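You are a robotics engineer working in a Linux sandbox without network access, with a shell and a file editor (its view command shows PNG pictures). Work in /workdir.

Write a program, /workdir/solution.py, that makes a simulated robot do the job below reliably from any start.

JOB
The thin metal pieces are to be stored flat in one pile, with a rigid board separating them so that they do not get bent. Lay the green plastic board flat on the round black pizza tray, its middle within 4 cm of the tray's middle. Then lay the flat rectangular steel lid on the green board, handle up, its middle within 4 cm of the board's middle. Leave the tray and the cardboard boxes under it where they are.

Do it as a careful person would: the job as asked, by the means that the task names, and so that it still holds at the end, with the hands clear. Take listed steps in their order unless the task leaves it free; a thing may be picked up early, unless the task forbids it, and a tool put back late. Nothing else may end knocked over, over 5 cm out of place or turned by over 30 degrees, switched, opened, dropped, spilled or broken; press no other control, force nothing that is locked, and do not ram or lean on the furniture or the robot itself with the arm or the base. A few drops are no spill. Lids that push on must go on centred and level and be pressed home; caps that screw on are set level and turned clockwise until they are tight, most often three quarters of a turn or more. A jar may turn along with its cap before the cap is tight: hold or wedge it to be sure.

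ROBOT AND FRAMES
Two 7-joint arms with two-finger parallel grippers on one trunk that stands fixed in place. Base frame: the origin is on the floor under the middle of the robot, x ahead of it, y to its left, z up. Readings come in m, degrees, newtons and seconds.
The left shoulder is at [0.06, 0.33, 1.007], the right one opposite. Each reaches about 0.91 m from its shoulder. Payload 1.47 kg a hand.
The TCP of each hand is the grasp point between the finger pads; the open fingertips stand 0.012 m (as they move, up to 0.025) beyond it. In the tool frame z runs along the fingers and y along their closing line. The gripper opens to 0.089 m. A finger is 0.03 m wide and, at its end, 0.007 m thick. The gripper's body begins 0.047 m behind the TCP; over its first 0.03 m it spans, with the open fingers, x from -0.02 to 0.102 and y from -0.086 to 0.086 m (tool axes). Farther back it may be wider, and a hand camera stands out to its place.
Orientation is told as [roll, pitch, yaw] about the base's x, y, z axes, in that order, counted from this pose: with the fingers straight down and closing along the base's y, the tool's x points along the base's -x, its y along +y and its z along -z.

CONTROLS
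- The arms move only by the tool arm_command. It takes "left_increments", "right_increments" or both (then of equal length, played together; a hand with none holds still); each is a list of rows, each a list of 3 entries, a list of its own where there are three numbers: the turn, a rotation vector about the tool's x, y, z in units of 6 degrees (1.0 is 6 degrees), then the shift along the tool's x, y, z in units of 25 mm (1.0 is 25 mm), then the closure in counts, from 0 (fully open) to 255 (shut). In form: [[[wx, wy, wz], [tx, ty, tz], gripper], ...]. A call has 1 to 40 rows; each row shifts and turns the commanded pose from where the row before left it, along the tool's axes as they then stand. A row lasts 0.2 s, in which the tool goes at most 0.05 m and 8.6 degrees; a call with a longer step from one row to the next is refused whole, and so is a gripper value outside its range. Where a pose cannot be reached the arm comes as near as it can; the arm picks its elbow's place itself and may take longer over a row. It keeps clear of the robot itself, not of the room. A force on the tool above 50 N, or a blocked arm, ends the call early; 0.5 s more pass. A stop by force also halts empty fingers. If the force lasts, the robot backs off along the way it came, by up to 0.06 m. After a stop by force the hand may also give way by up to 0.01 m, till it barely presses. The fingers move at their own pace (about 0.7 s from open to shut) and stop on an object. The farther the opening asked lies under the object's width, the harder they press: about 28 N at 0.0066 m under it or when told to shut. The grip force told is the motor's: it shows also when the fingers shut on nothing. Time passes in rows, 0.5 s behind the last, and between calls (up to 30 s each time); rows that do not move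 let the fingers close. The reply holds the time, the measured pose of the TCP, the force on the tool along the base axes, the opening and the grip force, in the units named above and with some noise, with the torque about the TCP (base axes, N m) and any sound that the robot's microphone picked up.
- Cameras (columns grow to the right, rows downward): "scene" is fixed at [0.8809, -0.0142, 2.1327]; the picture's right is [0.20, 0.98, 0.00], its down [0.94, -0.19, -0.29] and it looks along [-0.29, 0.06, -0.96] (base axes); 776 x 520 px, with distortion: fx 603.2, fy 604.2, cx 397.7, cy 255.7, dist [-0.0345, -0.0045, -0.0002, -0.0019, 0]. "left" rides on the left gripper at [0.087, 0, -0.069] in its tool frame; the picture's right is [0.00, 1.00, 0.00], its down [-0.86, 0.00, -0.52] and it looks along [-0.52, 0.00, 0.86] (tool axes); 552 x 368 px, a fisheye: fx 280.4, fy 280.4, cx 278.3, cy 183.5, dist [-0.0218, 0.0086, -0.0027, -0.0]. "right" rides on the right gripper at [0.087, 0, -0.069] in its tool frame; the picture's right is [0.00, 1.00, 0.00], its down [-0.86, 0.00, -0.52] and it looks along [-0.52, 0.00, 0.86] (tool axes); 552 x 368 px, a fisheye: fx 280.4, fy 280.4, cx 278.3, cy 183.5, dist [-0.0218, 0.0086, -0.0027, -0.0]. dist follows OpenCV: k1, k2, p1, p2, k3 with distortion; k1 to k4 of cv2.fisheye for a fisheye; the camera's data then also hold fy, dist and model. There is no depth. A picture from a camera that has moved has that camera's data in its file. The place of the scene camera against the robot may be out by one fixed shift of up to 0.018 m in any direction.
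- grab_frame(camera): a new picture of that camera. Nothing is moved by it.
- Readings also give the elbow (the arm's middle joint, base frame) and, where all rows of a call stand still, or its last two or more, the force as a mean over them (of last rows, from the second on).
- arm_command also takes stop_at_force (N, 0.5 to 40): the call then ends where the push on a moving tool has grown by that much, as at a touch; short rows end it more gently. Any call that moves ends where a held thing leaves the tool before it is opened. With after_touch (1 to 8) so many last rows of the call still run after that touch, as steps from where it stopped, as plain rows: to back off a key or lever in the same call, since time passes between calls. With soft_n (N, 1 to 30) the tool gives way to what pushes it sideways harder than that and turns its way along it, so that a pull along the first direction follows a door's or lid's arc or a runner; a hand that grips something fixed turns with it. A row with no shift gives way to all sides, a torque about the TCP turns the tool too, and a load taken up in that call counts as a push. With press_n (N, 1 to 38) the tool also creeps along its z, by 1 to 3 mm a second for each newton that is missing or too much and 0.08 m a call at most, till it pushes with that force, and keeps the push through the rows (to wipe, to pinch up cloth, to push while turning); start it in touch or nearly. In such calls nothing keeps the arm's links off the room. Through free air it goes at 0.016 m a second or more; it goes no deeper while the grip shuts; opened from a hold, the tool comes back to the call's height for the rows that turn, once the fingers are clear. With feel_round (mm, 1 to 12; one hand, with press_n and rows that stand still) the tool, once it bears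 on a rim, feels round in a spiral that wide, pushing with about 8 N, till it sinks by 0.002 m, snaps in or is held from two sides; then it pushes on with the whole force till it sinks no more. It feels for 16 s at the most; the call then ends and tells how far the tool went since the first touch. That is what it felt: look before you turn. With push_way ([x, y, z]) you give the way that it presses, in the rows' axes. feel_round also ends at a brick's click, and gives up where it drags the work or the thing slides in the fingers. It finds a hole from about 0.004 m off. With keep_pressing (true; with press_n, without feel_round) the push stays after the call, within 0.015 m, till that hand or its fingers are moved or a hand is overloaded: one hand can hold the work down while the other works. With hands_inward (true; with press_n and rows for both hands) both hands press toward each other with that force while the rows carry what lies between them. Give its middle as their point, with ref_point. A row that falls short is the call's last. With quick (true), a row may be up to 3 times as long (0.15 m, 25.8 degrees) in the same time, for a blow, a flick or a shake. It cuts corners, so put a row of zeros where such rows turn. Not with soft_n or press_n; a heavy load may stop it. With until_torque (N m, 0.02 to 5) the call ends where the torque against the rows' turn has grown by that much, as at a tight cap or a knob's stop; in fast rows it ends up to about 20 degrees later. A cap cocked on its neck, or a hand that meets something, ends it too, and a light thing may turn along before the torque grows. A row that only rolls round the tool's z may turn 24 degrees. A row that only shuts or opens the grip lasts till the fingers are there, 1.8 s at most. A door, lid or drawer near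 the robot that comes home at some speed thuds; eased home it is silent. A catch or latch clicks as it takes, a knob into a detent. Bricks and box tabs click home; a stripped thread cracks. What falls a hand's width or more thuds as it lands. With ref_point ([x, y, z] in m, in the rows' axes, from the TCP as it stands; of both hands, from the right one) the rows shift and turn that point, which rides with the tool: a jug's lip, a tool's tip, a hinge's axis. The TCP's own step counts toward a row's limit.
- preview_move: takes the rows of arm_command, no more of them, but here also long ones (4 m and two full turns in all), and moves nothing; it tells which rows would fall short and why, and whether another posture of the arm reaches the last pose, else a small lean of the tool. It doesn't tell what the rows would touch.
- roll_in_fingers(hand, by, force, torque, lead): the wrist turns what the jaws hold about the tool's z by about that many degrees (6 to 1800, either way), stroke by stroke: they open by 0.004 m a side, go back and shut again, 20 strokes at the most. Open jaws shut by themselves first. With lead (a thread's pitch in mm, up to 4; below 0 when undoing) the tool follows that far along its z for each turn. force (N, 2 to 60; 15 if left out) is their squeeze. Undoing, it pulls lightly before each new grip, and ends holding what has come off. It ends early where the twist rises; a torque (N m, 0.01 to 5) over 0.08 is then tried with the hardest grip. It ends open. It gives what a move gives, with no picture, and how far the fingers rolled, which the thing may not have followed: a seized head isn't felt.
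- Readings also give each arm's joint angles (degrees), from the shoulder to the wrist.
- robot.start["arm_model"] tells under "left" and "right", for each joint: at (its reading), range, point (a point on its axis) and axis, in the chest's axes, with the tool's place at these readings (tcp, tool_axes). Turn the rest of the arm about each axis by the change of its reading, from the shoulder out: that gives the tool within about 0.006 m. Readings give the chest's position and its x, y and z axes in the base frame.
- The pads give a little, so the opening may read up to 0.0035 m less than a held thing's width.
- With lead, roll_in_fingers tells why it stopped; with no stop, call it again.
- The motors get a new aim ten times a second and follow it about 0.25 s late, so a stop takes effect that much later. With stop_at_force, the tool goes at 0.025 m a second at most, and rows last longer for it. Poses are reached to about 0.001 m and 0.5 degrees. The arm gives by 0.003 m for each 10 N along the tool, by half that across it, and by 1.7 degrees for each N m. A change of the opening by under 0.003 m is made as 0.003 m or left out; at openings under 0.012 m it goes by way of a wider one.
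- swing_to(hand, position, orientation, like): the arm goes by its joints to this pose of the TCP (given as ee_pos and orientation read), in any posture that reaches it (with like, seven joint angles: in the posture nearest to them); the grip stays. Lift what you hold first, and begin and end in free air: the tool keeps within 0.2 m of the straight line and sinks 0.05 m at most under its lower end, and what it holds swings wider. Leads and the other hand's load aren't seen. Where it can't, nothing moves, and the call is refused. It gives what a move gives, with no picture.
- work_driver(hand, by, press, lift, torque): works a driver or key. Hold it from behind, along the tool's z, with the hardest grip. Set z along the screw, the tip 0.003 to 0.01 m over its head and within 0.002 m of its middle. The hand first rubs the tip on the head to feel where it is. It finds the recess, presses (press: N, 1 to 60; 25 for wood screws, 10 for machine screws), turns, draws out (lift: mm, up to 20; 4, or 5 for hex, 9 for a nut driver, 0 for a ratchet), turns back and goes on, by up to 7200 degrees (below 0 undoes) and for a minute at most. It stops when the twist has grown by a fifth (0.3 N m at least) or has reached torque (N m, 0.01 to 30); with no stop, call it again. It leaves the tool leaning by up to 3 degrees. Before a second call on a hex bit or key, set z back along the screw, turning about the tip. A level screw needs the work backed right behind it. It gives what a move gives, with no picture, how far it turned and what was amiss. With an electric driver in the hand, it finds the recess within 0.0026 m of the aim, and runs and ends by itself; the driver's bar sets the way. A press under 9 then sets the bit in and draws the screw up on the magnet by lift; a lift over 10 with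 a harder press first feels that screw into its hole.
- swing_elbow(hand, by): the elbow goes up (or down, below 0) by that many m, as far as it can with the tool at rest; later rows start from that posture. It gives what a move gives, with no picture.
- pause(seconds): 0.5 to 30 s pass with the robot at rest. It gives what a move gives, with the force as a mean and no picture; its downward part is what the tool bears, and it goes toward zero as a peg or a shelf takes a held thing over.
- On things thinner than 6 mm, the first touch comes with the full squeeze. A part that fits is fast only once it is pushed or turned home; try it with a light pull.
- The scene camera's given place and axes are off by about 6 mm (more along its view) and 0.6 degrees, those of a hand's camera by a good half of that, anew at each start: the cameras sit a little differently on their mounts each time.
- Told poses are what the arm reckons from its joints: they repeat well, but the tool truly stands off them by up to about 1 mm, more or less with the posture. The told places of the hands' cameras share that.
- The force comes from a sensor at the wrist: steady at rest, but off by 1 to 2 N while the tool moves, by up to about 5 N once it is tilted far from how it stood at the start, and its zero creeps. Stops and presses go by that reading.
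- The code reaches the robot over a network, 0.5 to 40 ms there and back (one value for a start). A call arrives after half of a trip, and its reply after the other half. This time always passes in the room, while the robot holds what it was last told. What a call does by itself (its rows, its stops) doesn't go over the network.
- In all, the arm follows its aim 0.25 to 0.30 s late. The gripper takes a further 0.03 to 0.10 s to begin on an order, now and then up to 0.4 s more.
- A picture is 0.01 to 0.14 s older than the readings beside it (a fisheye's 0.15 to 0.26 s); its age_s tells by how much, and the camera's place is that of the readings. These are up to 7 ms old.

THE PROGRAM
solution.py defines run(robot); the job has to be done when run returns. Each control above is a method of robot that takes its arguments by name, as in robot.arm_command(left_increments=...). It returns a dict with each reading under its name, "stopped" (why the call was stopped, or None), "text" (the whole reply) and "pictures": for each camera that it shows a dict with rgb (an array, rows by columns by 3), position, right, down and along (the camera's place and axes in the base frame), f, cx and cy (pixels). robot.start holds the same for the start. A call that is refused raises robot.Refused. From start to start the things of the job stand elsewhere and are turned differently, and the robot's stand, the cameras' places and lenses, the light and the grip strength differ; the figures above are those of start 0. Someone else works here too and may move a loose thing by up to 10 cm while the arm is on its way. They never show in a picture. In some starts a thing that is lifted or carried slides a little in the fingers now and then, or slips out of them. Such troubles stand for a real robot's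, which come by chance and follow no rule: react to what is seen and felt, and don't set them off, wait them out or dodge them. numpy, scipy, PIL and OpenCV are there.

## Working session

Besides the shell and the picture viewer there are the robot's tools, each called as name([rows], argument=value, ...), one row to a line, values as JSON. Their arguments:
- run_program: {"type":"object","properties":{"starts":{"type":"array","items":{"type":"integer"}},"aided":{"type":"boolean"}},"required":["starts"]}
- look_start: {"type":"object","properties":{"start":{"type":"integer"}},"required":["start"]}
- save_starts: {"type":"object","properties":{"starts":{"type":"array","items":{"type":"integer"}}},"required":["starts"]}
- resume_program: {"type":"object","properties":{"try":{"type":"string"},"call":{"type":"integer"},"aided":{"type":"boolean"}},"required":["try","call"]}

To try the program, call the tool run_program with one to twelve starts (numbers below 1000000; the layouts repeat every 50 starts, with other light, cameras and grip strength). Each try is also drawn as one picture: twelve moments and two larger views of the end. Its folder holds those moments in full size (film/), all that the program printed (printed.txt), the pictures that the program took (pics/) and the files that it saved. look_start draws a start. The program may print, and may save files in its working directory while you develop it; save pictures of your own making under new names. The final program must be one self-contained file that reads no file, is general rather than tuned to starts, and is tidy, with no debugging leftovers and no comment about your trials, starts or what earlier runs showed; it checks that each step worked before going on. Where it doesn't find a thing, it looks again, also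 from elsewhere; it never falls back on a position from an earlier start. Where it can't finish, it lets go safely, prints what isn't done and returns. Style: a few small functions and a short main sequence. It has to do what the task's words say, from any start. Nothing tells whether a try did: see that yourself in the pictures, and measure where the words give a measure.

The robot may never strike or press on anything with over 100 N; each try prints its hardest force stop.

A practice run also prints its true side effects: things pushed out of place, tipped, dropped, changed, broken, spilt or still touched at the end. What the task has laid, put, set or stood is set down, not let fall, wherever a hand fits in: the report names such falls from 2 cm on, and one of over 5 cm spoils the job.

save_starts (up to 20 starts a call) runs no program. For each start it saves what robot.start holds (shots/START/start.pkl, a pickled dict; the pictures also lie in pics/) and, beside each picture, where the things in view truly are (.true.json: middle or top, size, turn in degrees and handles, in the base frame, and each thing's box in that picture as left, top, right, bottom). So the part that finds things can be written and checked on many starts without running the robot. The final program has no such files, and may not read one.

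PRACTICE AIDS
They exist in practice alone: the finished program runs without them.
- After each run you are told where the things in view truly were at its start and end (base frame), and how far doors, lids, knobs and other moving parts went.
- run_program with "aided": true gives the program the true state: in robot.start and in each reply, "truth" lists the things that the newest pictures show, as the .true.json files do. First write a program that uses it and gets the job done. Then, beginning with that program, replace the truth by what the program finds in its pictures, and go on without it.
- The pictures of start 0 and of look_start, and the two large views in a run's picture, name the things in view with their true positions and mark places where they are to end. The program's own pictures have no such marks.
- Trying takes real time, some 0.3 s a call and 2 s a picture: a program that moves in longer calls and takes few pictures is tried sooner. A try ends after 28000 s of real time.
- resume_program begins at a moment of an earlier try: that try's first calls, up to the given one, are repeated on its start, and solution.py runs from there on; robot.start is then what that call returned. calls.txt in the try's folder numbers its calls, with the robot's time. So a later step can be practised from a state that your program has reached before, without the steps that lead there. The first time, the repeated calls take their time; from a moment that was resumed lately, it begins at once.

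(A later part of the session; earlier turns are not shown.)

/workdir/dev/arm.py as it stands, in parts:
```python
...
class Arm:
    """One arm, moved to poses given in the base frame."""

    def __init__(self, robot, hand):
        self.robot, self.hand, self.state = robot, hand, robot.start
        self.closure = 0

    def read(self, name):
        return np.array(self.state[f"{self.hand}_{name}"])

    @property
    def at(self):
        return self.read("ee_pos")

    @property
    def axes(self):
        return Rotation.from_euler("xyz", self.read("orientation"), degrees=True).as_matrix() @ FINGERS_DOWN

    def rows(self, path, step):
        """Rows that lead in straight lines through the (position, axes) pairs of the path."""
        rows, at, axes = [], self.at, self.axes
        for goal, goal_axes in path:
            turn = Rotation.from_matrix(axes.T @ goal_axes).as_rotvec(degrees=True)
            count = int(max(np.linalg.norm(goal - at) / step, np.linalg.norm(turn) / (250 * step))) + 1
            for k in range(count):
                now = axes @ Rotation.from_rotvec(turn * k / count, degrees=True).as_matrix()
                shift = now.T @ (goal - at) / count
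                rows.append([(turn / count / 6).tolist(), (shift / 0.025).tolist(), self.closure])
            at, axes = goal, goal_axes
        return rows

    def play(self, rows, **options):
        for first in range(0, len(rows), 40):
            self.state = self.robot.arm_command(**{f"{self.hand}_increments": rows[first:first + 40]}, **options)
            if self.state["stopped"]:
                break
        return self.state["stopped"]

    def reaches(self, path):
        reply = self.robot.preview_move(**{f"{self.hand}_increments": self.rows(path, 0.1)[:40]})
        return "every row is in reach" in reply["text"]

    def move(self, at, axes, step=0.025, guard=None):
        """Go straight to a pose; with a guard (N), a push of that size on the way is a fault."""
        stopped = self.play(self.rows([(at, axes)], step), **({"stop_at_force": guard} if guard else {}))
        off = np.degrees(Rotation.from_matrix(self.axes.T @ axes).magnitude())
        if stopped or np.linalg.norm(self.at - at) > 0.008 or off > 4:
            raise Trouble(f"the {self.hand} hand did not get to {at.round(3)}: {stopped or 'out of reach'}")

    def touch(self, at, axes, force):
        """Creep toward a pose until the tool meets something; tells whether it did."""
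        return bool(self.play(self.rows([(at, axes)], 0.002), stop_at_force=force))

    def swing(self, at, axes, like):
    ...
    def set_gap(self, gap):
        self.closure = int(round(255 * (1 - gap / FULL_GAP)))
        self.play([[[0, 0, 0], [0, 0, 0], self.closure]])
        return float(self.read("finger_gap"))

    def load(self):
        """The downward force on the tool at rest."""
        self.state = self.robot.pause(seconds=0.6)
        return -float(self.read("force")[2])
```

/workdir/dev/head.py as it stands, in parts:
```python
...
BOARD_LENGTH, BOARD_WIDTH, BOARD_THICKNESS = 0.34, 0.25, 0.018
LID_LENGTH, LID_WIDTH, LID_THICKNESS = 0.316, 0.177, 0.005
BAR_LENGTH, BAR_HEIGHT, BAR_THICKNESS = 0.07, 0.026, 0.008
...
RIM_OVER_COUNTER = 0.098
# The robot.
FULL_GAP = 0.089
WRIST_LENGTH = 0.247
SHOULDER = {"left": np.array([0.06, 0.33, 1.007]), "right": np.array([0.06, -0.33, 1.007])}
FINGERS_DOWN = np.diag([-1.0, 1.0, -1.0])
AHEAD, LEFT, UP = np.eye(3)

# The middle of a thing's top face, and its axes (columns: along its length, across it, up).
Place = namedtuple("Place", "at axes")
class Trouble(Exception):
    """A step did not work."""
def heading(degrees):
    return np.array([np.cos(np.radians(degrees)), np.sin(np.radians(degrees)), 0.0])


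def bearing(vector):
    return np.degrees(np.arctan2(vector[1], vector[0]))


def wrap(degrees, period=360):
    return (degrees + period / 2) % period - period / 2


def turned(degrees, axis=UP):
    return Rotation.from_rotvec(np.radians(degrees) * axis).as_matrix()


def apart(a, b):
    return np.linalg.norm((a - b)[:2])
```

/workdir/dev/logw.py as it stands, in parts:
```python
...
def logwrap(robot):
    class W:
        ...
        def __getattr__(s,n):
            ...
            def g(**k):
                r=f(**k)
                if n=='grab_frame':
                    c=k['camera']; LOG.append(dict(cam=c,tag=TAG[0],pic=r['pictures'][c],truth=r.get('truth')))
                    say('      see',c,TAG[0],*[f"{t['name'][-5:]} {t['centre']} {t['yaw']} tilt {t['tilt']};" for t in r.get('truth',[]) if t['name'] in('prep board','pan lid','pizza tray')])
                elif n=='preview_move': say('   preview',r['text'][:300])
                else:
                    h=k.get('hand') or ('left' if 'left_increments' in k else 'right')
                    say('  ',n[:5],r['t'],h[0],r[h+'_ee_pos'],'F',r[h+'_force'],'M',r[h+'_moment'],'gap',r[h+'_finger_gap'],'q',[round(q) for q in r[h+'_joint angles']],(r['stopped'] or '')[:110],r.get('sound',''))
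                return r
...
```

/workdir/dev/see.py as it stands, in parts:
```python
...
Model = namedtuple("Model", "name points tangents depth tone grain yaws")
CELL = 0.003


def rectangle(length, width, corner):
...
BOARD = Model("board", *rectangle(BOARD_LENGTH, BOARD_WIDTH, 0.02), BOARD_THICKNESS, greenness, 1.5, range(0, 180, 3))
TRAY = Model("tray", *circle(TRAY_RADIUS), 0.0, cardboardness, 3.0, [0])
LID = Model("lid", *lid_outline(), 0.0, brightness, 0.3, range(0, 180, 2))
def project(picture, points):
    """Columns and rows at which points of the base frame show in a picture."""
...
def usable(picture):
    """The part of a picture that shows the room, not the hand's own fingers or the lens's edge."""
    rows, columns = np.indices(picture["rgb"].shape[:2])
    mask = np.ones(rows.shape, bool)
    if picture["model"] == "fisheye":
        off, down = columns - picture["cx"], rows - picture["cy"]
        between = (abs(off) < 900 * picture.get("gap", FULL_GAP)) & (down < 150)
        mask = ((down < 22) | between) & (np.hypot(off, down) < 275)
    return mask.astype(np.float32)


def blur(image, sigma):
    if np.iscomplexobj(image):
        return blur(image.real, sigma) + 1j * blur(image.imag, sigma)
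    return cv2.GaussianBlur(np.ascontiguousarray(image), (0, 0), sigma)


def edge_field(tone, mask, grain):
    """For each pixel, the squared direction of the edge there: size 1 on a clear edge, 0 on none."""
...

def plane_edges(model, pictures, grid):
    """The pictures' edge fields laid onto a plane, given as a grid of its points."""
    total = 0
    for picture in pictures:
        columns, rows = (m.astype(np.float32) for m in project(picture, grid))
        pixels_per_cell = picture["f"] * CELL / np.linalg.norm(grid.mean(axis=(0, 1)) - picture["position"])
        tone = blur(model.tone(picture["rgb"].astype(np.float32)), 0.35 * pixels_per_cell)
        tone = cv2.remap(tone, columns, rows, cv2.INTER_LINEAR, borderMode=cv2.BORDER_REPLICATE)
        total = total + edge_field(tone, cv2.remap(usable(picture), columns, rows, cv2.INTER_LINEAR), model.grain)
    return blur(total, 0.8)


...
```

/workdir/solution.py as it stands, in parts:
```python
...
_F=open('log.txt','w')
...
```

```bash
cd /workdir/dev; cp see.py see_multi.py; python - <<'E'
s=open('see.py').read()
a=s.index('def plane_edges'); 
new='''def plane_edges(model, picture, grid):
    """A picture's edge field laid onto a plane, given as a grid of its points."""
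    columns, rows = (m.astype(np.float32) for m in project(picture, grid))
    pixels_per_cell = picture["f"] * CELL / np.linalg.norm(grid.mean(axis=(0, 1)) - picture["position"])
    tone = blur(model.tone(picture["rgb"].astype(np.float32)), 0.35 * pixels_per_cell)
    tone = cv2.remap(tone, columns, rows, cv2.INTER_LINEAR, borderMode=cv2.BORDER_REPLICATE)
    return blur(edge_field(tone, cv2.remap(usable(picture), columns, rows, cv2.INTER_LINEAR), model.grain), 0.8)


def search(model, picture, plane, reach):
    """The place in a plane, within reach (m along its two axes), where the outline fits best."""
    margin = int(0.22 / CELL)
    u, v = (CELL * np.arange(-int(r / CELL) - margin, int(r / CELL) + margin + 1) for r in reach)
    grid = plane.at + u[None, :, None] * plane.axes[:, 0] + v[:, None, None] * plane.axes[:, 1]
    fields = {level: plane_edges(model, picture, grid + level * plane.axes[:, 2]) for level in set(model.points[:, 2])}
    best = (-np.inf, None)
    for yaw in model.yaws:
        cells = np.rint(model.points @ turned(yaw).T / CELL).astype(int) + margin
        score = np.zeros((len(v) - 2 * margin, len(u) - 2 * margin), np.float32)
        facing = {}
        for (i, j, _), level, tangent in zip(cells, model.points[:, 2], model.tangents @ turned(yaw).T):
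            key = level, round(2 * bearing(tangent)) % 360
            if key not in facing:
                facing[key] = -(fields[level] * np.exp(-1j * np.radians(key[1]))).real.astype(np.float32)
            score += facing[key][j:j + score.shape[0], i:i + score.shape[1]]
        j, i = np.unravel_index(score.argmax(), score.shape)
        if score[j, i] > best[0]:
            best = score[j, i], Place(grid[j + margin, i + margin], plane.axes @ turned(yaw))
    return best[1]


def agreement(model, place, picture, field):
    """How well each point of the outline lies on an edge of the picture, from -1 to 1."""
    points, tangents = place.at + model.points @ place.axes.T, model.tangents @ place.axes.T
    side_shows = np.sum(np.cross(tangents, place.axes[:, 2]) * (picture["position"] - points), axis=1) > 0
    points = points - model.depth * side_shows[:, None] * place.axes[:, 2]
    (u, v), (u2, v2) = project(picture, points), project(picture, points + 0.001 * tangents)
    direction = np.exp(2j * np.arctan2(v2 - v, u2 - u))
    return -(map_coordinates(field, [v, u], order=1) * direction.conj()).real


def refine(model, picture, place):
    """Fit a rough place to the picture's edges; gives the share of the outline that is seen, and the place."""
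    field = edge_field(model.tone(picture["rgb"].astype(np.float32)), usable(picture), model.grain)
    sight = picture["position"] - place.at
    shifts = np.c_[place.axes[:, :2], 2 * sight / np.linalg.norm(sight)]
    sloping = place.axes[2, 2] < 0.999

    def moved(x):
        turn = np.r_[x[4:] * 15, x[3] * 6] if sloping else x[3] * 6 * UP
        return Place(place.at + shifts @ x[:3], place.axes @ Rotation.from_rotvec(turn).as_matrix())

    def misfit(x, softened):
        return 20 * np.sum(x[2:] ** 2) - agreement(model, moved(x), picture, softened).mean()

    x = np.zeros(6 if sloping else 4)
    for sigma in (3, 1.2):
        simplex = x + 0.0015 * sigma * np.r_[np.zeros((1, len(x))), np.eye(len(x))]
        x = minimize(misfit, x, args=(blur(field, sigma),), method="Nelder-Mead",
                     options={"initial_simplex": simplex, "xatol": 1e-4, "fatol": 1e-4}).x
    return np.mean(agreement(model, moved(x), picture, field) > 0.4), moved(x)


class Eyes:
    """The three cameras."""

    def __init__(self, robot):
        self.robot, self.scene_shift = robot, np.zeros(3)

    def picture(self, camera):
        reply = self.robot.grab_frame(camera=camera)
        picture = dict(reply["pictures"][camera], gap=reply.get(f"{camera}_finger_gap"))
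        picture["position"] = np.array(picture["position"]) + (self.scene_shift if camera == "scene" else 0)
        return picture

    def find(self, model, cameras, planes, reach=(0.13, 0.13)):
        """A thing's place in one of the planes, from the first camera that shows it clearly; else None."""
        for camera in cameras:
            picture = self.picture(camera)
            fits = [refine(model, picture, search(model, picture, plane, reach)) for plane in planes]
            seen, place = max(fits, key=lambda fit: fit[0])
            if seen > CLEARLY_SEEN:
                return place
        return None

    def follow(self, model, cameras, place):
        """The place of a thing that is expected near the given one."""
        found = self.find(model, cameras, [place])
        if found is None:
            raise Trouble(f"the {model.name} is not to be seen where it should be")
        return found


'''
s=s[:a]+new
s=s.replace('CELL = 0.003\n','CELL = 0.003\nCLEARLY_SEEN = 0.5\n').replace('picture.get("gap", FULL_GAP)','picture["gap"]')
open('see.py','w').write(s)
h=open('head.py').read()
h=h.replace('WRIST_LENGTH = 0.247\n','').replace('FINGERS_DOWN = np.diag([-1.0, 1.0, -1.0])\n','''FINGERS_DOWN = np.diag([-1.0, 1.0, -1.0])
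CAMERA_AT = np.array([0.087, 0.0, -0.069])
CAMERA_AXES = np.array([[0.0, 1.0, 0.0], [-0.856, 0.0, -0.517], [-0.517, 0.0, 0.856]])
''').replace('FULL_GAP = 0.089\n','FULL_GAP, FINGER_WIDTH = 0.089, 0.03\n')
h=h.replace('''def apart(a, b):
    return np.linalg.norm((a - b)[:2])
''','''def apart(a, b):
    return np.linalg.norm((a - b)[:2])


def at_height(point, z):
    return np.r_[point[:2], z]


def level(point):
    return Place(np.array(point), np.eye(3))
''')
open('head.py','w').write(h)
E
cat > job.py <<'E'
# ---------------------------------------------------------------- poses of the hands

def viewing(eye, target):
    """The pose that puts a hand's camera at the eye, on the hand's far side, looking at the target."""
    along = (target - eye) / np.linalg.norm(target - eye)
    right = np.cross(along, AHEAD) / np.linalg.norm(np.cross(along, AHEAD))
    axes = Rotation.from_matrix(np.c_[right, np.cross(along, right), along] @ CAMERA_AXES).as_matrix()
    return eye - axes @ CAMERA_AT, axes


def board_grip(board):
    """Fingers level, one over and one under the board's near edge, pointing at its middle."""
    fingers = heading(np.degrees(np.arcsin(np.clip((board.at[1] - 0.23) / 0.37, 0, 0.42))))
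    inside = np.array([BOARD_LENGTH, BOARD_WIDTH]) / 2 - 0.015
    back = np.min(inside / (abs(fingers @ board.axes[:, :2]) + 1e-9))
    return board.at - back * fingers - BOARD_THICKNESS / 2 * UP, np.c_[np.cross(UP, fingers), UP, fingers]


def bar_grip(lid, toward, side):
    """Fingers across the lid's bar, the wrist leaning for reach to the lid's side that faces a heading."""
    across, up = lid.axes[:, 1] * np.sign(lid.axes[:, 1] @ heading(toward)), lid.axes[:, 2]
    fingers = -across * np.sin(np.radians(LEAN)) - up * np.cos(np.radians(LEAN))
    camera = side * np.cross(up, across)
    return lid.at + BAR_HEIGHT * up, np.c_[camera, np.cross(fingers, camera), fingers]


def extent(place, length, width, way):
    """How far a rectangle reaches from its middle along a direction."""
    return abs(way @ place.axes[:, :2]) @ [length / 2, width / 2]


def check_unmoved(model, before, after):
    turn = wrap(bearing(after.axes[:, 0]) - bearing(before.axes[:, 0]), 180)
    if apart(before.at, after.at) > 0.02 or abs(turn) > 8:
        raise Trouble(f"the {model.name} has moved")
    return after


# ---------------------------------------------------------------- the job

class Job:
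    """The left hand holds its camera over the work; the right hand does the work."""

    def __init__(self, robot):
        self.robot, self.eyes = robot, Eyes(robot)
        self.left, self.arm = Arm(robot, "left"), Arm(robot, "right")
        self.board = self.tray = None
        self.pile_top = WORK_AREA[2]

    def look_from(self, arm, spot):
        eye = spot + [0, 0, 0.4]
        mirror = 1 if arm is self.left else -1
        arm.swing(*viewing(eye, spot - [0.02, 0.07 * mirror, 0]), [-10 * mirror, -25, 0, 95, 15 * mirror, 80, 0])

    def look_for(self, model, planes, reach):
        """Search with the scene camera, then also with the hands' cameras from several places."""
        found = self.eyes.find(model, ["scene", "scene"], planes, reach)
        for arm, y in ((self.arm, -0.4), (self.left, 0.4), (self.arm, -0.15), (self.left, 0.2)):
            if found is None:
                self.look_from(arm, WORK_AREA + [-0.12, y, 0])
                found = self.eyes.find(model, [arm.hand, "scene"], planes, reach)
        if found is None:
            raise Trouble(f"the {model.name} is not to be seen")
        return found

    def survey(self):
        """Find board and tray, and bring the scene camera into line with the left hand's."""
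        tray, board = (self.look_for(model, [level(WORK_AREA)], (0.25, 0.7)) for model in (TRAY, BOARD))
        self.look_from(self.left, np.array([tray.at[0] - 0.1, 0.8 * board.at[1] + 0.2 * tray.at[1], board.at[2]]))
        self.tray = self.eyes.follow(TRAY, ["left"], tray)
        self.board = self.eyes.follow(BOARD, ["left"], board)
        from_above = self.eyes.find(TRAY, ["scene"], [self.tray], (0.04, 0.04))
        if from_above is not None:
            self.eyes.scene_shift += self.tray.at - from_above.at

    def see_board(self):
        self.board = self.eyes.follow(BOARD, ["left", "scene"], self.board)
        return self.board

    def let_go(self):
        """Set down what is still held, open the fingers and draw the hand back and up."""
        arm, clear = self.arm, self.pile_top + 0.14
        if arm.holds():
            if not arm.touch(arm.at - 0.2 * UP, arm.axes, 6 if arm.gap > 0.012 else 4):
                raise Trouble("there is nothing under the hand to set its load down on")
            arm.set_gap(arm.gap + 0.014)
        if arm.at[2] < clear - 0.02:
            back = arm.at - 0.06 * arm.axes[:, 2]
            near = np.array([min(back[0], self.tray.at[0] - 0.17), back[1], clear])
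            arm.play(arm.rows([(back, arm.axes), (near, arm.axes)], 0.015))

    def take_board(self):
        arm = self.arm
        at, axes = board_grip(self.see_board())
        front = at - 0.06 * axes[:, 2]
        arm.swing(front + 0.12 * UP, axes, [63, 20, 11, 110, -115, 65, 45])
        arm.set_gap(0.07)
        check_unmoved(BOARD, self.board, self.see_board())
        arm.move(front, axes)
        at, axes = board_grip(check_unmoved(BOARD, self.board, self.see_board()))
        arm.move(at_height(at, front[2]), axes, guard=8)
        if not arm.touch(arm.at - 0.055 * UP, axes, 4):
            raise Trouble("the upper finger does not meet the board")
        arm.move(at_height(at, arm.at[2] + (arm.gap - BOARD_THICKNESS) / 2), axes, step=0.01)
        arm.lift(BOARD_THICKNESS, 0.025, 4)

    def carry_board(self):
        """Lay the board on the tray, its near edge standing out so that the lower finger has room."""
        arm = self.arm
        self.take_board()
        if apart(self.board.at, self.tray.at) > 0.3:
            self.tray = self.eyes.find(TRAY, ["left", "scene"], [self.tray]) or self.tray
        goal = self.tray.at - OVERHANG * AHEAD
        for _ in range(2):
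            board = self.see_board()
            square = turned(wrap(90 - bearing(board.axes[:, 0]), 180))
            arm.move(at_height(goal + square @ (arm.at - board.at), arm.at[2]), square @ arm.axes, step=0.012)
            self.board = Place(at_height(goal, board.at[2]), square @ board.axes)
        self.pile_top = arm.set_down(0.05, 6) + BOARD_THICKNESS / 2
        self.let_go()
        self.board = Place(at_height(goal, self.tray.at[2] + BOARD_THICKNESS), self.board.axes)
        if apart(self.see_board().at, goal) > 0.02:
            raise Trouble("the board does not lie where it was set down")

    def push_board(self):
        """Slide the board to the tray's middle with both fingertips."""
        arm, axes = self.arm, turned(180) @ FINGERS_DOWN
        board = self.see_board()
        behind = at_height(board.at - (BOARD_WIDTH + FINGER_WIDTH) / 2 * AHEAD, self.pile_top)
        if self.tray.at[0] - board.at[0] > 0.01:
            arm.swing(behind - 0.03 * AHEAD + 0.14 * UP, axes, [40, 0, 0, 100, 0, 90, 35])
            arm.set_gap(FULL_GAP)
            check_unmoved(BOARD, board, self.see_board())
            arm.move(behind - 0.03 * AHEAD, axes)
            arm.move(behind + at_height(self.tray.at - board.at, 0), axes, step=0.005, guard=15)
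            arm.move(arm.at - 0.02 * AHEAD, axes)
            self.let_go()
        if apart(self.see_board().at, self.tray.at) > 0.025:
            raise Trouble("the board is off the tray's middle")

    def find_lid(self):
        counter = self.tray.at + [-0.05, -0.3, LID_THICKNESS - RIM_OVER_COUNTER]
        on_board = self.board.at + [-0.05, 0, LID_THICKNESS]
        return self.look_for(LID, [level(counter), level(on_board)], (0.2, 0.35))

    def lid_route(self, lid, at, axes, side):
        """From the grip to just over the board's middle: up beside the pile, then along its near side."""
        low = at + 0.015 * UP
        if lid.at[2] < self.pile_top - 0.085:
            room = extent(self.board, BOARD_LENGTH, BOARD_WIDTH, LEFT) + extent(lid, LID_LENGTH, LID_WIDTH, LEFT)
            low = np.minimum(low, [self.tray.at[0] - 0.08, self.board.at[1] - room - 0.025, np.inf])
        goal, goal_axes = bar_grip(self.board, 180, side)
        high = self.pile_top + LID_THICKNESS + BAR_HEIGHT + 0.035
        return [(low, axes), (at_height(low, high), axes), (np.array([low[0], goal[1], high]), goal_axes),
                (at_height(goal, high), goal_axes)]

    def carry_lid(self):
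        arm = self.arm
        self.see_board()
        lid = self.find_lid()
        reach = bearing(lid.at - SHOULDER["right"])
        toward = 200 if self.board.at[1] - lid.at[1] < 0.31 else 180 + reach
        toward += wrap(bearing(lid.axes[:, 1]) - toward, 180)
        side = 1 if toward > 135 else -1
        at, axes = bar_grip(lid, toward, side)
        ready = np.array([self.tray.at[0] - 0.17, at[1], self.pile_top + 0.15])
        arm.swing(ready, axes, [reach, 0, 0, 90, 0, 85, reach + 90 * side + 180 - toward])
        arm.set_gap(0.045)
        over = at - 0.14 * axes[:, 2]
        arm.move(np.minimum(over, [self.tray.at[0] - 0.08, np.inf, np.inf]), axes)
        lid = check_unmoved(LID, lid, self.eyes.follow(LID, ["scene", "right"], lid))
        lid = self.eyes.find(LID, ["right"], [lid], (0.02, 0.02)) or lid
        at, axes = bar_grip(lid, toward, side)
        fingers = axes[:, 2]
        arm.move(at - 0.05 * fingers, axes)
        if not arm.reaches([(at, axes)] + self.lid_route(lid, at, axes, side)):
            raise Trouble("the lid cannot be carried to the board in this grip")
        arm.touch(at - 0.012 * fingers, axes, 3)
        arm.move(arm.at - 0.003 * fingers, axes)
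        arm.set_gap(0.016)
        arm.touch(at + 0.025 * fingers, axes, 3)
        arm.move(arm.at + 0.002 * UP, axes)
        at = arm.at
        arm.lift(BAR_THICKNESS, 0.015, 1.2)
        for pose in self.lid_route(lid, at, axes, side):
            arm.move(*pose, step=0.012)
        arm.set_down(0.06, 4)
        self.let_go()
        lid = self.eyes.follow(LID, ["scene", "left"], Place(self.board.at + LID_THICKNESS * UP, self.board.axes))
        if apart(lid.at, self.see_board().at) > 0.025:
            raise Trouble("the lid is off the board's middle")

    def attempt(self, step):
        """Do a step, beginning it anew from a clear hand when something goes wrong."""
        for tries_left in reversed(range(TRIES)):
            try:
                return step()
            except (Trouble, self.robot.Refused) as trouble:
                print(f"{step.__name__}: {trouble}")
                self.let_go()
                if not tries_left:
                    raise


def run(robot):
    job = Job(robot)
    steps = [job.survey, job.carry_board, job.push_board, job.carry_lid]
    try:
        while steps:
            job.attempt(steps[0])
            steps.pop(0)
        print("The board lies on the tray and the lid on the board.")
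    except (Trouble, robot.Refused) as trouble:
        print(f"Not done: {', '.join(step.__name__ for step in steps)} ({trouble})")
E
python - <<'E'
s=open('/workdir/dev/arm.py').read()
s=s.replace('''    def rows(self''','''    @property
    def gap(self):
        return float(self.read("finger_gap"))

    def rows(self''')
s=s.replace('''        self.play([[[0, 0, 0], [0, 0, 0], self.closure]])
        return float(self.read("finger_gap"))
''','''        self.play([[[0, 0, 0], [0, 0, 0], self.closure]])
''')
s=s.rstrip('\n')+'''

    def holds(self):
        self.load()
        return self.closure == 255 and self.gap > 0.003

    def lift(self, thickness, height, weight):
        """Grip a thing of that thickness, raise it and feel that at least that weight (N) came along."""
        empty = self.load()
        self.set_gap(0)
        if abs(self.gap - thickness) > 0.004:
            raise Trouble(f"the fingers closed to {self.gap:.4f} m, not to {thickness} m")
        self.move(self.at + height * UP, self.axes, step=0.004)
        if self.load() - empty < weight:
            raise Trouble("nothing came up with the hand")

    def set_down(self, depth, force):
        """Lower the held thing till it rests and open a little; gives the hand's height there."""
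        if not self.touch(self.at - depth * UP, self.axes, force):
            raise Trouble("the held thing met nothing to rest on")
        if not self.holds():
            raise Trouble("the held thing has slipped out")
        height = self.at[2]
        self.set_gap(self.gap + 0.014)
        return height


'''
open('/workdir/dev/arm.py','w').write(s)
h=open('/workdir/dev/head.py').read()
h=h.replace('''# The middle of a thing's top''','''# The work: the middle of the region that is searched, how far the board is first laid short of the
# tray's middle (m), how far the wrist leans over the lid's bar (degrees), and the tries for each step.
WORK_AREA = np.array([0.65, 0.0, 0.99])
OVERHANG, LEAN, TRIES = 0.075, 22, 6

# The middle of a thing's top''')
open('/workdir/dev/head.py','w').write(h)
j=open('/workdir/dev/job.py').read()
j=j.replace('''            if not arm.touch(arm.at - 0.2 * UP, arm.axes, 6 if arm.gap > 0.012 else 4):
                raise Trouble("there is nothing under the hand to set its load down on")
            arm.set_gap(arm.gap + 0.014)
''','''            arm.set_down(0.2, 5)
''')
open('/workdir/dev/job.py','w').write(j)
E
cat > devlog.py <<'E'


# ---- dev logging
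import pickle as _pk, time as _tm
_LOG=[]; _F=open('log.txt','w'); _TRUTH={}
_NAMES={'board':'prep board','tray':'pizza tray','lid':'pan lid'}
def _say(*a): _F.write(' '.join(map(str,a))+'\n'); _F.flush()
def _wrap(robot):
    class W:
        Refused=robot.Refused; start=robot.start
        def __getattr__(s,n):
            f=getattr(robot,n)
            def g(**k):
                try: r=f(**k)
                except robot.Refused as e: _say('   REFUSED',n,e); raise
                if n=='grab_frame':
                    c=k['camera']; _LOG.append(dict(cam=c,pic=dict(r['pictures'][c],gap=r.get(c+'_finger_gap')),truth=r.get('truth'),t=r.get('t'),fits=[]))
                elif n=='preview_move': _say('   preview',r['text'][:300])
                else:
                    h=k.get('hand') or ('left' if 'left_increments' in k else 'right')
                    _say('  ',n[:5],r['t'],h[0],r[h+'_ee_pos'],'F',r[h+'_force'],'M',r[h+'_moment'],'gap',r[h+'_finger_gap'],'q',[round(q) for q in r[h+'_joint angles']],(r['stopped'] or '')[:100],r.get('sound',''))
                return r
            return g
    return W()
_refine=refine
def refine(model,picture,place):
    q,p=_refine(model,picture,place); e=_LOG[-1]; txt=''
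    for t in e['truth'] or []:
        if t['name']==_NAMES[model.name]:
            c=np.array(t['centre'])+[0,0,-.013 if model.name=='lid' else .009]; y=t['yaw']+(90 if model.name=='lid' else 0)
            txt=f"err {np.rint((p.at-c)*1000).astype(int).tolist()} {0 if model.name=='tray' else wrap(bearing(p.axes[:,0])-y,180):.1f} true {t['centre']} tilt {t['tilt']}"
    e['fits'].append((model.name,q,tuple(p),tuple(place))); e['shift']=picture['position']-np.array(e['pic']['position'])
    _say(f"      see#{len(_LOG)-1} {e['cam']} {model.name} {q:.2f} {p.at.round(3).tolist()} yaw {wrap(bearing(p.axes[:,0]),180):.0f} tilt {np.degrees(np.arccos(min(1,p.axes[2,2]))):.0f}",txt)
    return q,p
_run=run; _print=print
def print(*a): _say('PRINT',*a); _print(*[str(x)[:150] for x in a])
def run(robot):
    try: _run(_wrap(robot))
    finally: _pk.dump(_LOG,open('log.pkl','wb'))
E
cat > mk.sh <<'E'
#!/bin/sh
cd /workdir/dev; cat head.py arm.py see.py job.py "$@" > ../solution.py; python -m pyflakes ../solution.py 2>/dev/null | head; python -c "import ast;ast.parse(open('../solution.py').read())"
E
chmod +x mk.sh; ./mk.sh devlog.py; wc -l ../solution.py
```

```text
606 ../solution.py
```

run_program(starts=[53,64], aided=true)

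```text
start 53: the program crashed; ended at 4 s after 4 calls; force stops 0; side effects: none; picture: runs/011_start53/film.png
truly, at the start (base frame, m): prep board middle [0.68, 0.247, 0.989], turned 91.0 degrees; pizza tray middle [0.72, -0.11, 0.969], turned 90.0 degrees; pan lid middle [0.658, -0.378, 0.898], turned 89.0 degrees; pizza box middle [0.72, -0.11, 0.94], turned 90.0 degrees
truly, at the end (base frame, m): prep board middle [0.68, 0.247, 0.989], turned 91.0 degrees; pizza tray middle [0.72, -0.11, 0.969], turned 90.0 degrees; pan lid middle [0.658, -0.378, 0.898], turned 89.0 degrees; small steel pan middle [0.688, 0.25, 0.93], turned 90.0 degrees; pizza box middle [0.72, -0.11, 0.94], turned 90.0 degrees
Traceback (most recent call last):
  File "solution.py", line 605, in run
    try: _run(_wrap(robot))
         ~~~~^^^^^^^^^^^^^^
  File "solution.py", line 563, in run
    job.attempt(steps[0])
    ~~~~~~~~~~~^^^^^^^^^^
  File "solution.py", line 550, in attempt
    return step()
  File "solution.py", line 425, in survey
    self.tray = self.eyes.follow(TRAY, ["left"], tray)
                ~~~~~~~~~~~~~~~~^^^^^^^^^^^^^^^^^^^^^^
  File "solution.py", line 350, in follow
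    found = self.find(model, cameras, [place])
  File "solution.py", line 342, in find
    fits = [refine(model, picture, search(model, picture, plane, reach)) for plane in planes]
                                   ~~~~~~^^^^^^^^^^^^^^^^^^^^^^^^^^^^^^
  File "solution.py", line 277, in search
    fields = {level: plane_edges(model, picture, grid + level * plane.axes[:, 2]) for level in set(model.points[:, 2])}
                     ~~~~~~~~~~~^^^^^^^^^^^^^^^^^^^^^^^^^^^^^^^^^^^^^^^^^^^^^^^^^
  File "solution.py", line 269, in plane_edges
    return blur(edge_field(tone, cv2.remap(usable(picture), columns, rows, cv2.INTER_LINEAR), model.grain), 0.8)
                                           ~~~~~~^^^^^^^^^
  File "solution.py", line 242, in usable
    between = (abs(off) < 900 * picture["gap"]) & (down < 150)
                          ~~~~^~~~~~~~~~~~~~~~
TypeError: unsupported operand type(s) for *: 'int' and 'NoneType'

start 64: the program crashed; ended at 5 s after 4 calls; force stops 0; side effects: none; picture: runs/011_start64/film.png
truly, at the start (base frame, m): prep board middle [0.631, 0.297, 0.989], turned 91.0 degrees; pizza tray middle [0.67, -0.06, 0.969], turned 90.0 degrees; pan lid middle [0.623, -0.446, 0.898], turned 33.0 degrees; small steel pan middle [0.638, 0.3, 0.93], turned 90.0 degrees
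truly, at the end (base frame, m): prep board middle [0.631, 0.297, 0.989], turned 91.0 degrees; pizza tray middle [0.67, -0.06, 0.969], turned 90.0 degrees; pan lid middle [0.623, -0.446, 0.898], turned 33.0 degrees; small steel pan middle [0.638, 0.3, 0.93], turned 90.0 degrees
Traceback (most recent call last):
  File "solution.py", line 605, in run
    try: _run(_wrap(robot))
         ~~~~^^^^^^^^^^^^^^
  File "solution.py", line 563, in run
    job.attempt(steps[0])
    ~~~~~~~~~~~^^^^^^^^^^
  File "solution.py", line 550, in attempt
    return step()
  File "solution.py", line 425, in survey
    self.tray = self.eyes.follow(TRAY, ["left"], tray)
                ~~~~~~~~~~~~~~~~^^^^^^^^^^^^^^^^^^^^^^
  File "solution.py", line 350, in follow
    found = self.find(model, cameras, [place])
  File "solution.py", line 342, in find
    fits = [refine(model, picture, search(model, picture, plane, reach)) for plane in planes]
                                   ~~~~~~^^^^^^^^^^^^^^^^^^^^^^^^^^^^^^
  File "solution.py", line 277, in search
    fields = {level: plane_edges(model, picture, grid + level * plane.axes[:, 2]) for level in set(model.points[:, 2])}
                     ~~~~~~~~~~~^^^^^^^^^^^^^^^^^^^^^^^^^^^^^^^^^^^^^^^^^^^^^^^^^
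  File "solution.py", line 269, in plane_edges
    return blur(edge_field(tone, cv2.remap(usable(picture), columns, rows, cv2.INTER_LINEAR), model.grain), 0.8)
                                           ~~~~~~^^^^^^^^^
  File "solution.py", line 242, in usable
    between = (abs(off) < 900 * picture["gap"]) & (down < 150)
                          ~~~~^~~~~~~~~~~~~~~~
TypeError: unsupported operand type(s) for *: 'int' and 'NoneType'
```

```bash
cd /workdir/dev; python - <<'E'
s=open('see.py').read()
s=s.replace('''    def __init__(self, robot):
        self.robot, self.scene_shift = robot, np.zeros(3)

    def picture(self, camera):
        reply = self.robot.grab_frame(camera=camera)
        picture = dict(reply["pictures"][camera], gap=reply.get(f"{camera}_finger_gap"))
        picture["position"] = np.array(picture["position"]) + (self.scene_shift if camera == "scene" else 0)
        return picture
''','''    def __init__(self, robot, arms):
        self.robot, self.arms = robot, {arm.hand: arm for arm in arms}
        self.scene_shift = np.zeros(3)

    def picture(self, camera):
        picture = self.robot.grab_frame(camera=camera)["pictures"][camera]
        if camera == "scene":
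            return dict(picture, position=picture["position"] + self.scene_shift)
        return dict(picture, gap=self.arms[camera].gap)
''')
open('see.py','w').write(s)
j=open('job.py').read()
j=j.replace('''        self.robot, self.eyes = robot, Eyes(robot)
        self.left, self.arm = Arm(robot, "left"), Arm(robot, "right")
''','''        self.left, self.arm = Arm(robot, "left"), Arm(robot, "right")
        self.robot, self.eyes = robot, Eyes(robot, [self.left, self.arm])
''')
open('job.py','w').write(j)
d=open('devlog.py').read()
d=d.replace("pic=dict(r['pictures'][c],gap=r.get(c+'_finger_gap'))","pic=r['pictures'][c]").replace("e['fits'].append(","e['gap']=picture.get('gap'); e['fits'].append(")
open('devlog.py','w').write(d)
E
./mk.sh devlog.py
```

```text
(no output)
```

run_program(starts=[53,64], aided=true)

```text
start 53: the program ran to its end; ended at 71 s after 64 calls; force stops 0; side effects: none; picture: runs/012_start53/film.png
truly, at the start (base frame, m): prep board middle [0.68, 0.247, 0.989], turned 91.0 degrees; pizza tray middle [0.72, -0.11, 0.969], turned 90.0 degrees; pan lid middle [0.658, -0.378, 0.898], turned 89.0 degrees; pizza box middle [0.72, -0.11, 0.94], turned 90.0 degrees
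truly, at the end (base frame, m): prep board middle [0.721, -0.107, 0.986], turned 90.0 degrees; pizza tray middle [0.721, -0.11, 0.969], turned 90.0 degrees; pan lid middle [0.658, -0.378, 0.898], turned 89.0 degrees; pizza box middle [0.721, -0.11, 0.94], turned 90.0 degrees; pizza box middle [0.72, -0.11, 0.9], turned 90.0 degrees; small steel pan middle [0.688, 0.25, 0.93], turned 90.0 degrees; cup drawer middle [0.663, -0.03, 0.734], slid to 0.0 (shut 0.0, open 0.32); water urn tap lever middle [0.865, -0.42, 1.053], turned to 0.0 degrees (shut 0.0, open 60.0)
truly, parts that move: label printer roll cover turns from 0 (shut) to 100 (open) degrees: 0 at the start, 0 to 0 on the way, 0 at the end; cup drawer slides from 0 (shut) to 320 (open) mm: 0 at the start, 0 to 0 on the way, 0 at the end; label scale tare button slides from 0 (shut) to 2 (open) mm: -0 at the start, -0 to -0 on the way, -0 at the end; ramekin drawer slides from 0 (shut) to 320 (open) mm: 0 at the start, 0 to 0 on the way, 0 at the end; water urn heat dial turns from 180 (shut) to 0 (open) degrees: 180 at the start, 180 to 180 on the way, 180 at the end; water urn tap lever turns from 0 (shut) to 60 (open) degrees: 0 at the start, 0 to 0 on the way, 0 at the end
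carry_lid: the right arm cannot swing to [0.552 0.256 1.145]: it found no way there; nothing moved
carry_lid: the right arm cannot swing to [0.552 0.256 1.145]: it found no way there; nothing moved
carry_lid: the right arm cannot swing to [0.552 0.257 1.145]: it found no way there; nothing moved
carry_lid: the right arm cannot swing to [0.552 0.249 1.145]: it found no way there; nothing moved
carry_lid: the right arm cannot swing to [0.552 0.254 1.145]: it found no way there; nothing moved
carry_lid: the right arm cannot swing to [0.552 0.252 1.145]: it found no way there; nothing moved
Not done: carry_lid (the right arm cannot swing to [0.552 0.252 1.145]: it found no way there; nothing moved)

start 64: the program ran to its end; ended at 109 s after 69 calls; force stops 0; side effects: none; picture: runs/012_start64/film.png
truly, at the start (base frame, m): prep board middle [0.631, 0.297, 0.989], turned 91.0 degrees; pizza tray middle [0.67, -0.06, 0.969], turned 90.0 degrees; pan lid middle [0.623, -0.446, 0.898], turned 33.0 degrees; small steel pan middle [0.638, 0.3, 0.93], turned 90.0 degrees
truly, at the end (base frame, m): prep board middle [0.667, -0.06, 0.986], turned 90.0 degrees; pizza tray middle [0.671, -0.06, 0.969], turned 90.0 degrees; pan lid middle [0.667, -0.067, 1.013], turned -2.0 degrees; pizza box middle [0.671, -0.06, 0.94], turned 90.0 degrees; pizza box middle [0.67, -0.06, 0.9], turned 90.0 degrees; small steel pan middle [0.638, 0.3, 0.93], turned 90.0 degrees; cup drawer middle [0.613, 0.02, 0.734], slid to 0.0 (shut 0.0, open 0.32); water urn tap lever middle [0.815, -0.37, 1.053], turned to 0.0 degrees (shut 0.0, open 60.0)
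truly, parts that move: label printer roll cover turns from 0 (shut) to 100 (open) degrees: 0 at the start, 0 to 0 on the way, 0 at the end; cup drawer slides from 0 (shut) to 320 (open) mm: 0 at the start, 0 to 0 on the way, 0 at the end; label scale tare button slides from 0 (shut) to 2 (open) mm: -0 at the start, -0 to -0 on the way, -0 at the end; ramekin drawer slides from 0 (shut) to 320 (open) mm: 0 at the start, 0 to 0 on the way, 0 at the end; water urn tap lever turns from 0 (shut) to 60 (open) degrees: 0 at the start, 0 to 0 on the way, 0 at the end; water urn heat dial turns from 180 (shut) to 0 (open) degrees: 180 at the start, 180 to 180 on the way, 180 at the end; garnish drawer slides from 0 (shut) to 320 (open) mm: 0 at the start, 0 to 0 on the way, 0 at the end
The board lies on the tray and the lid on the board.
```

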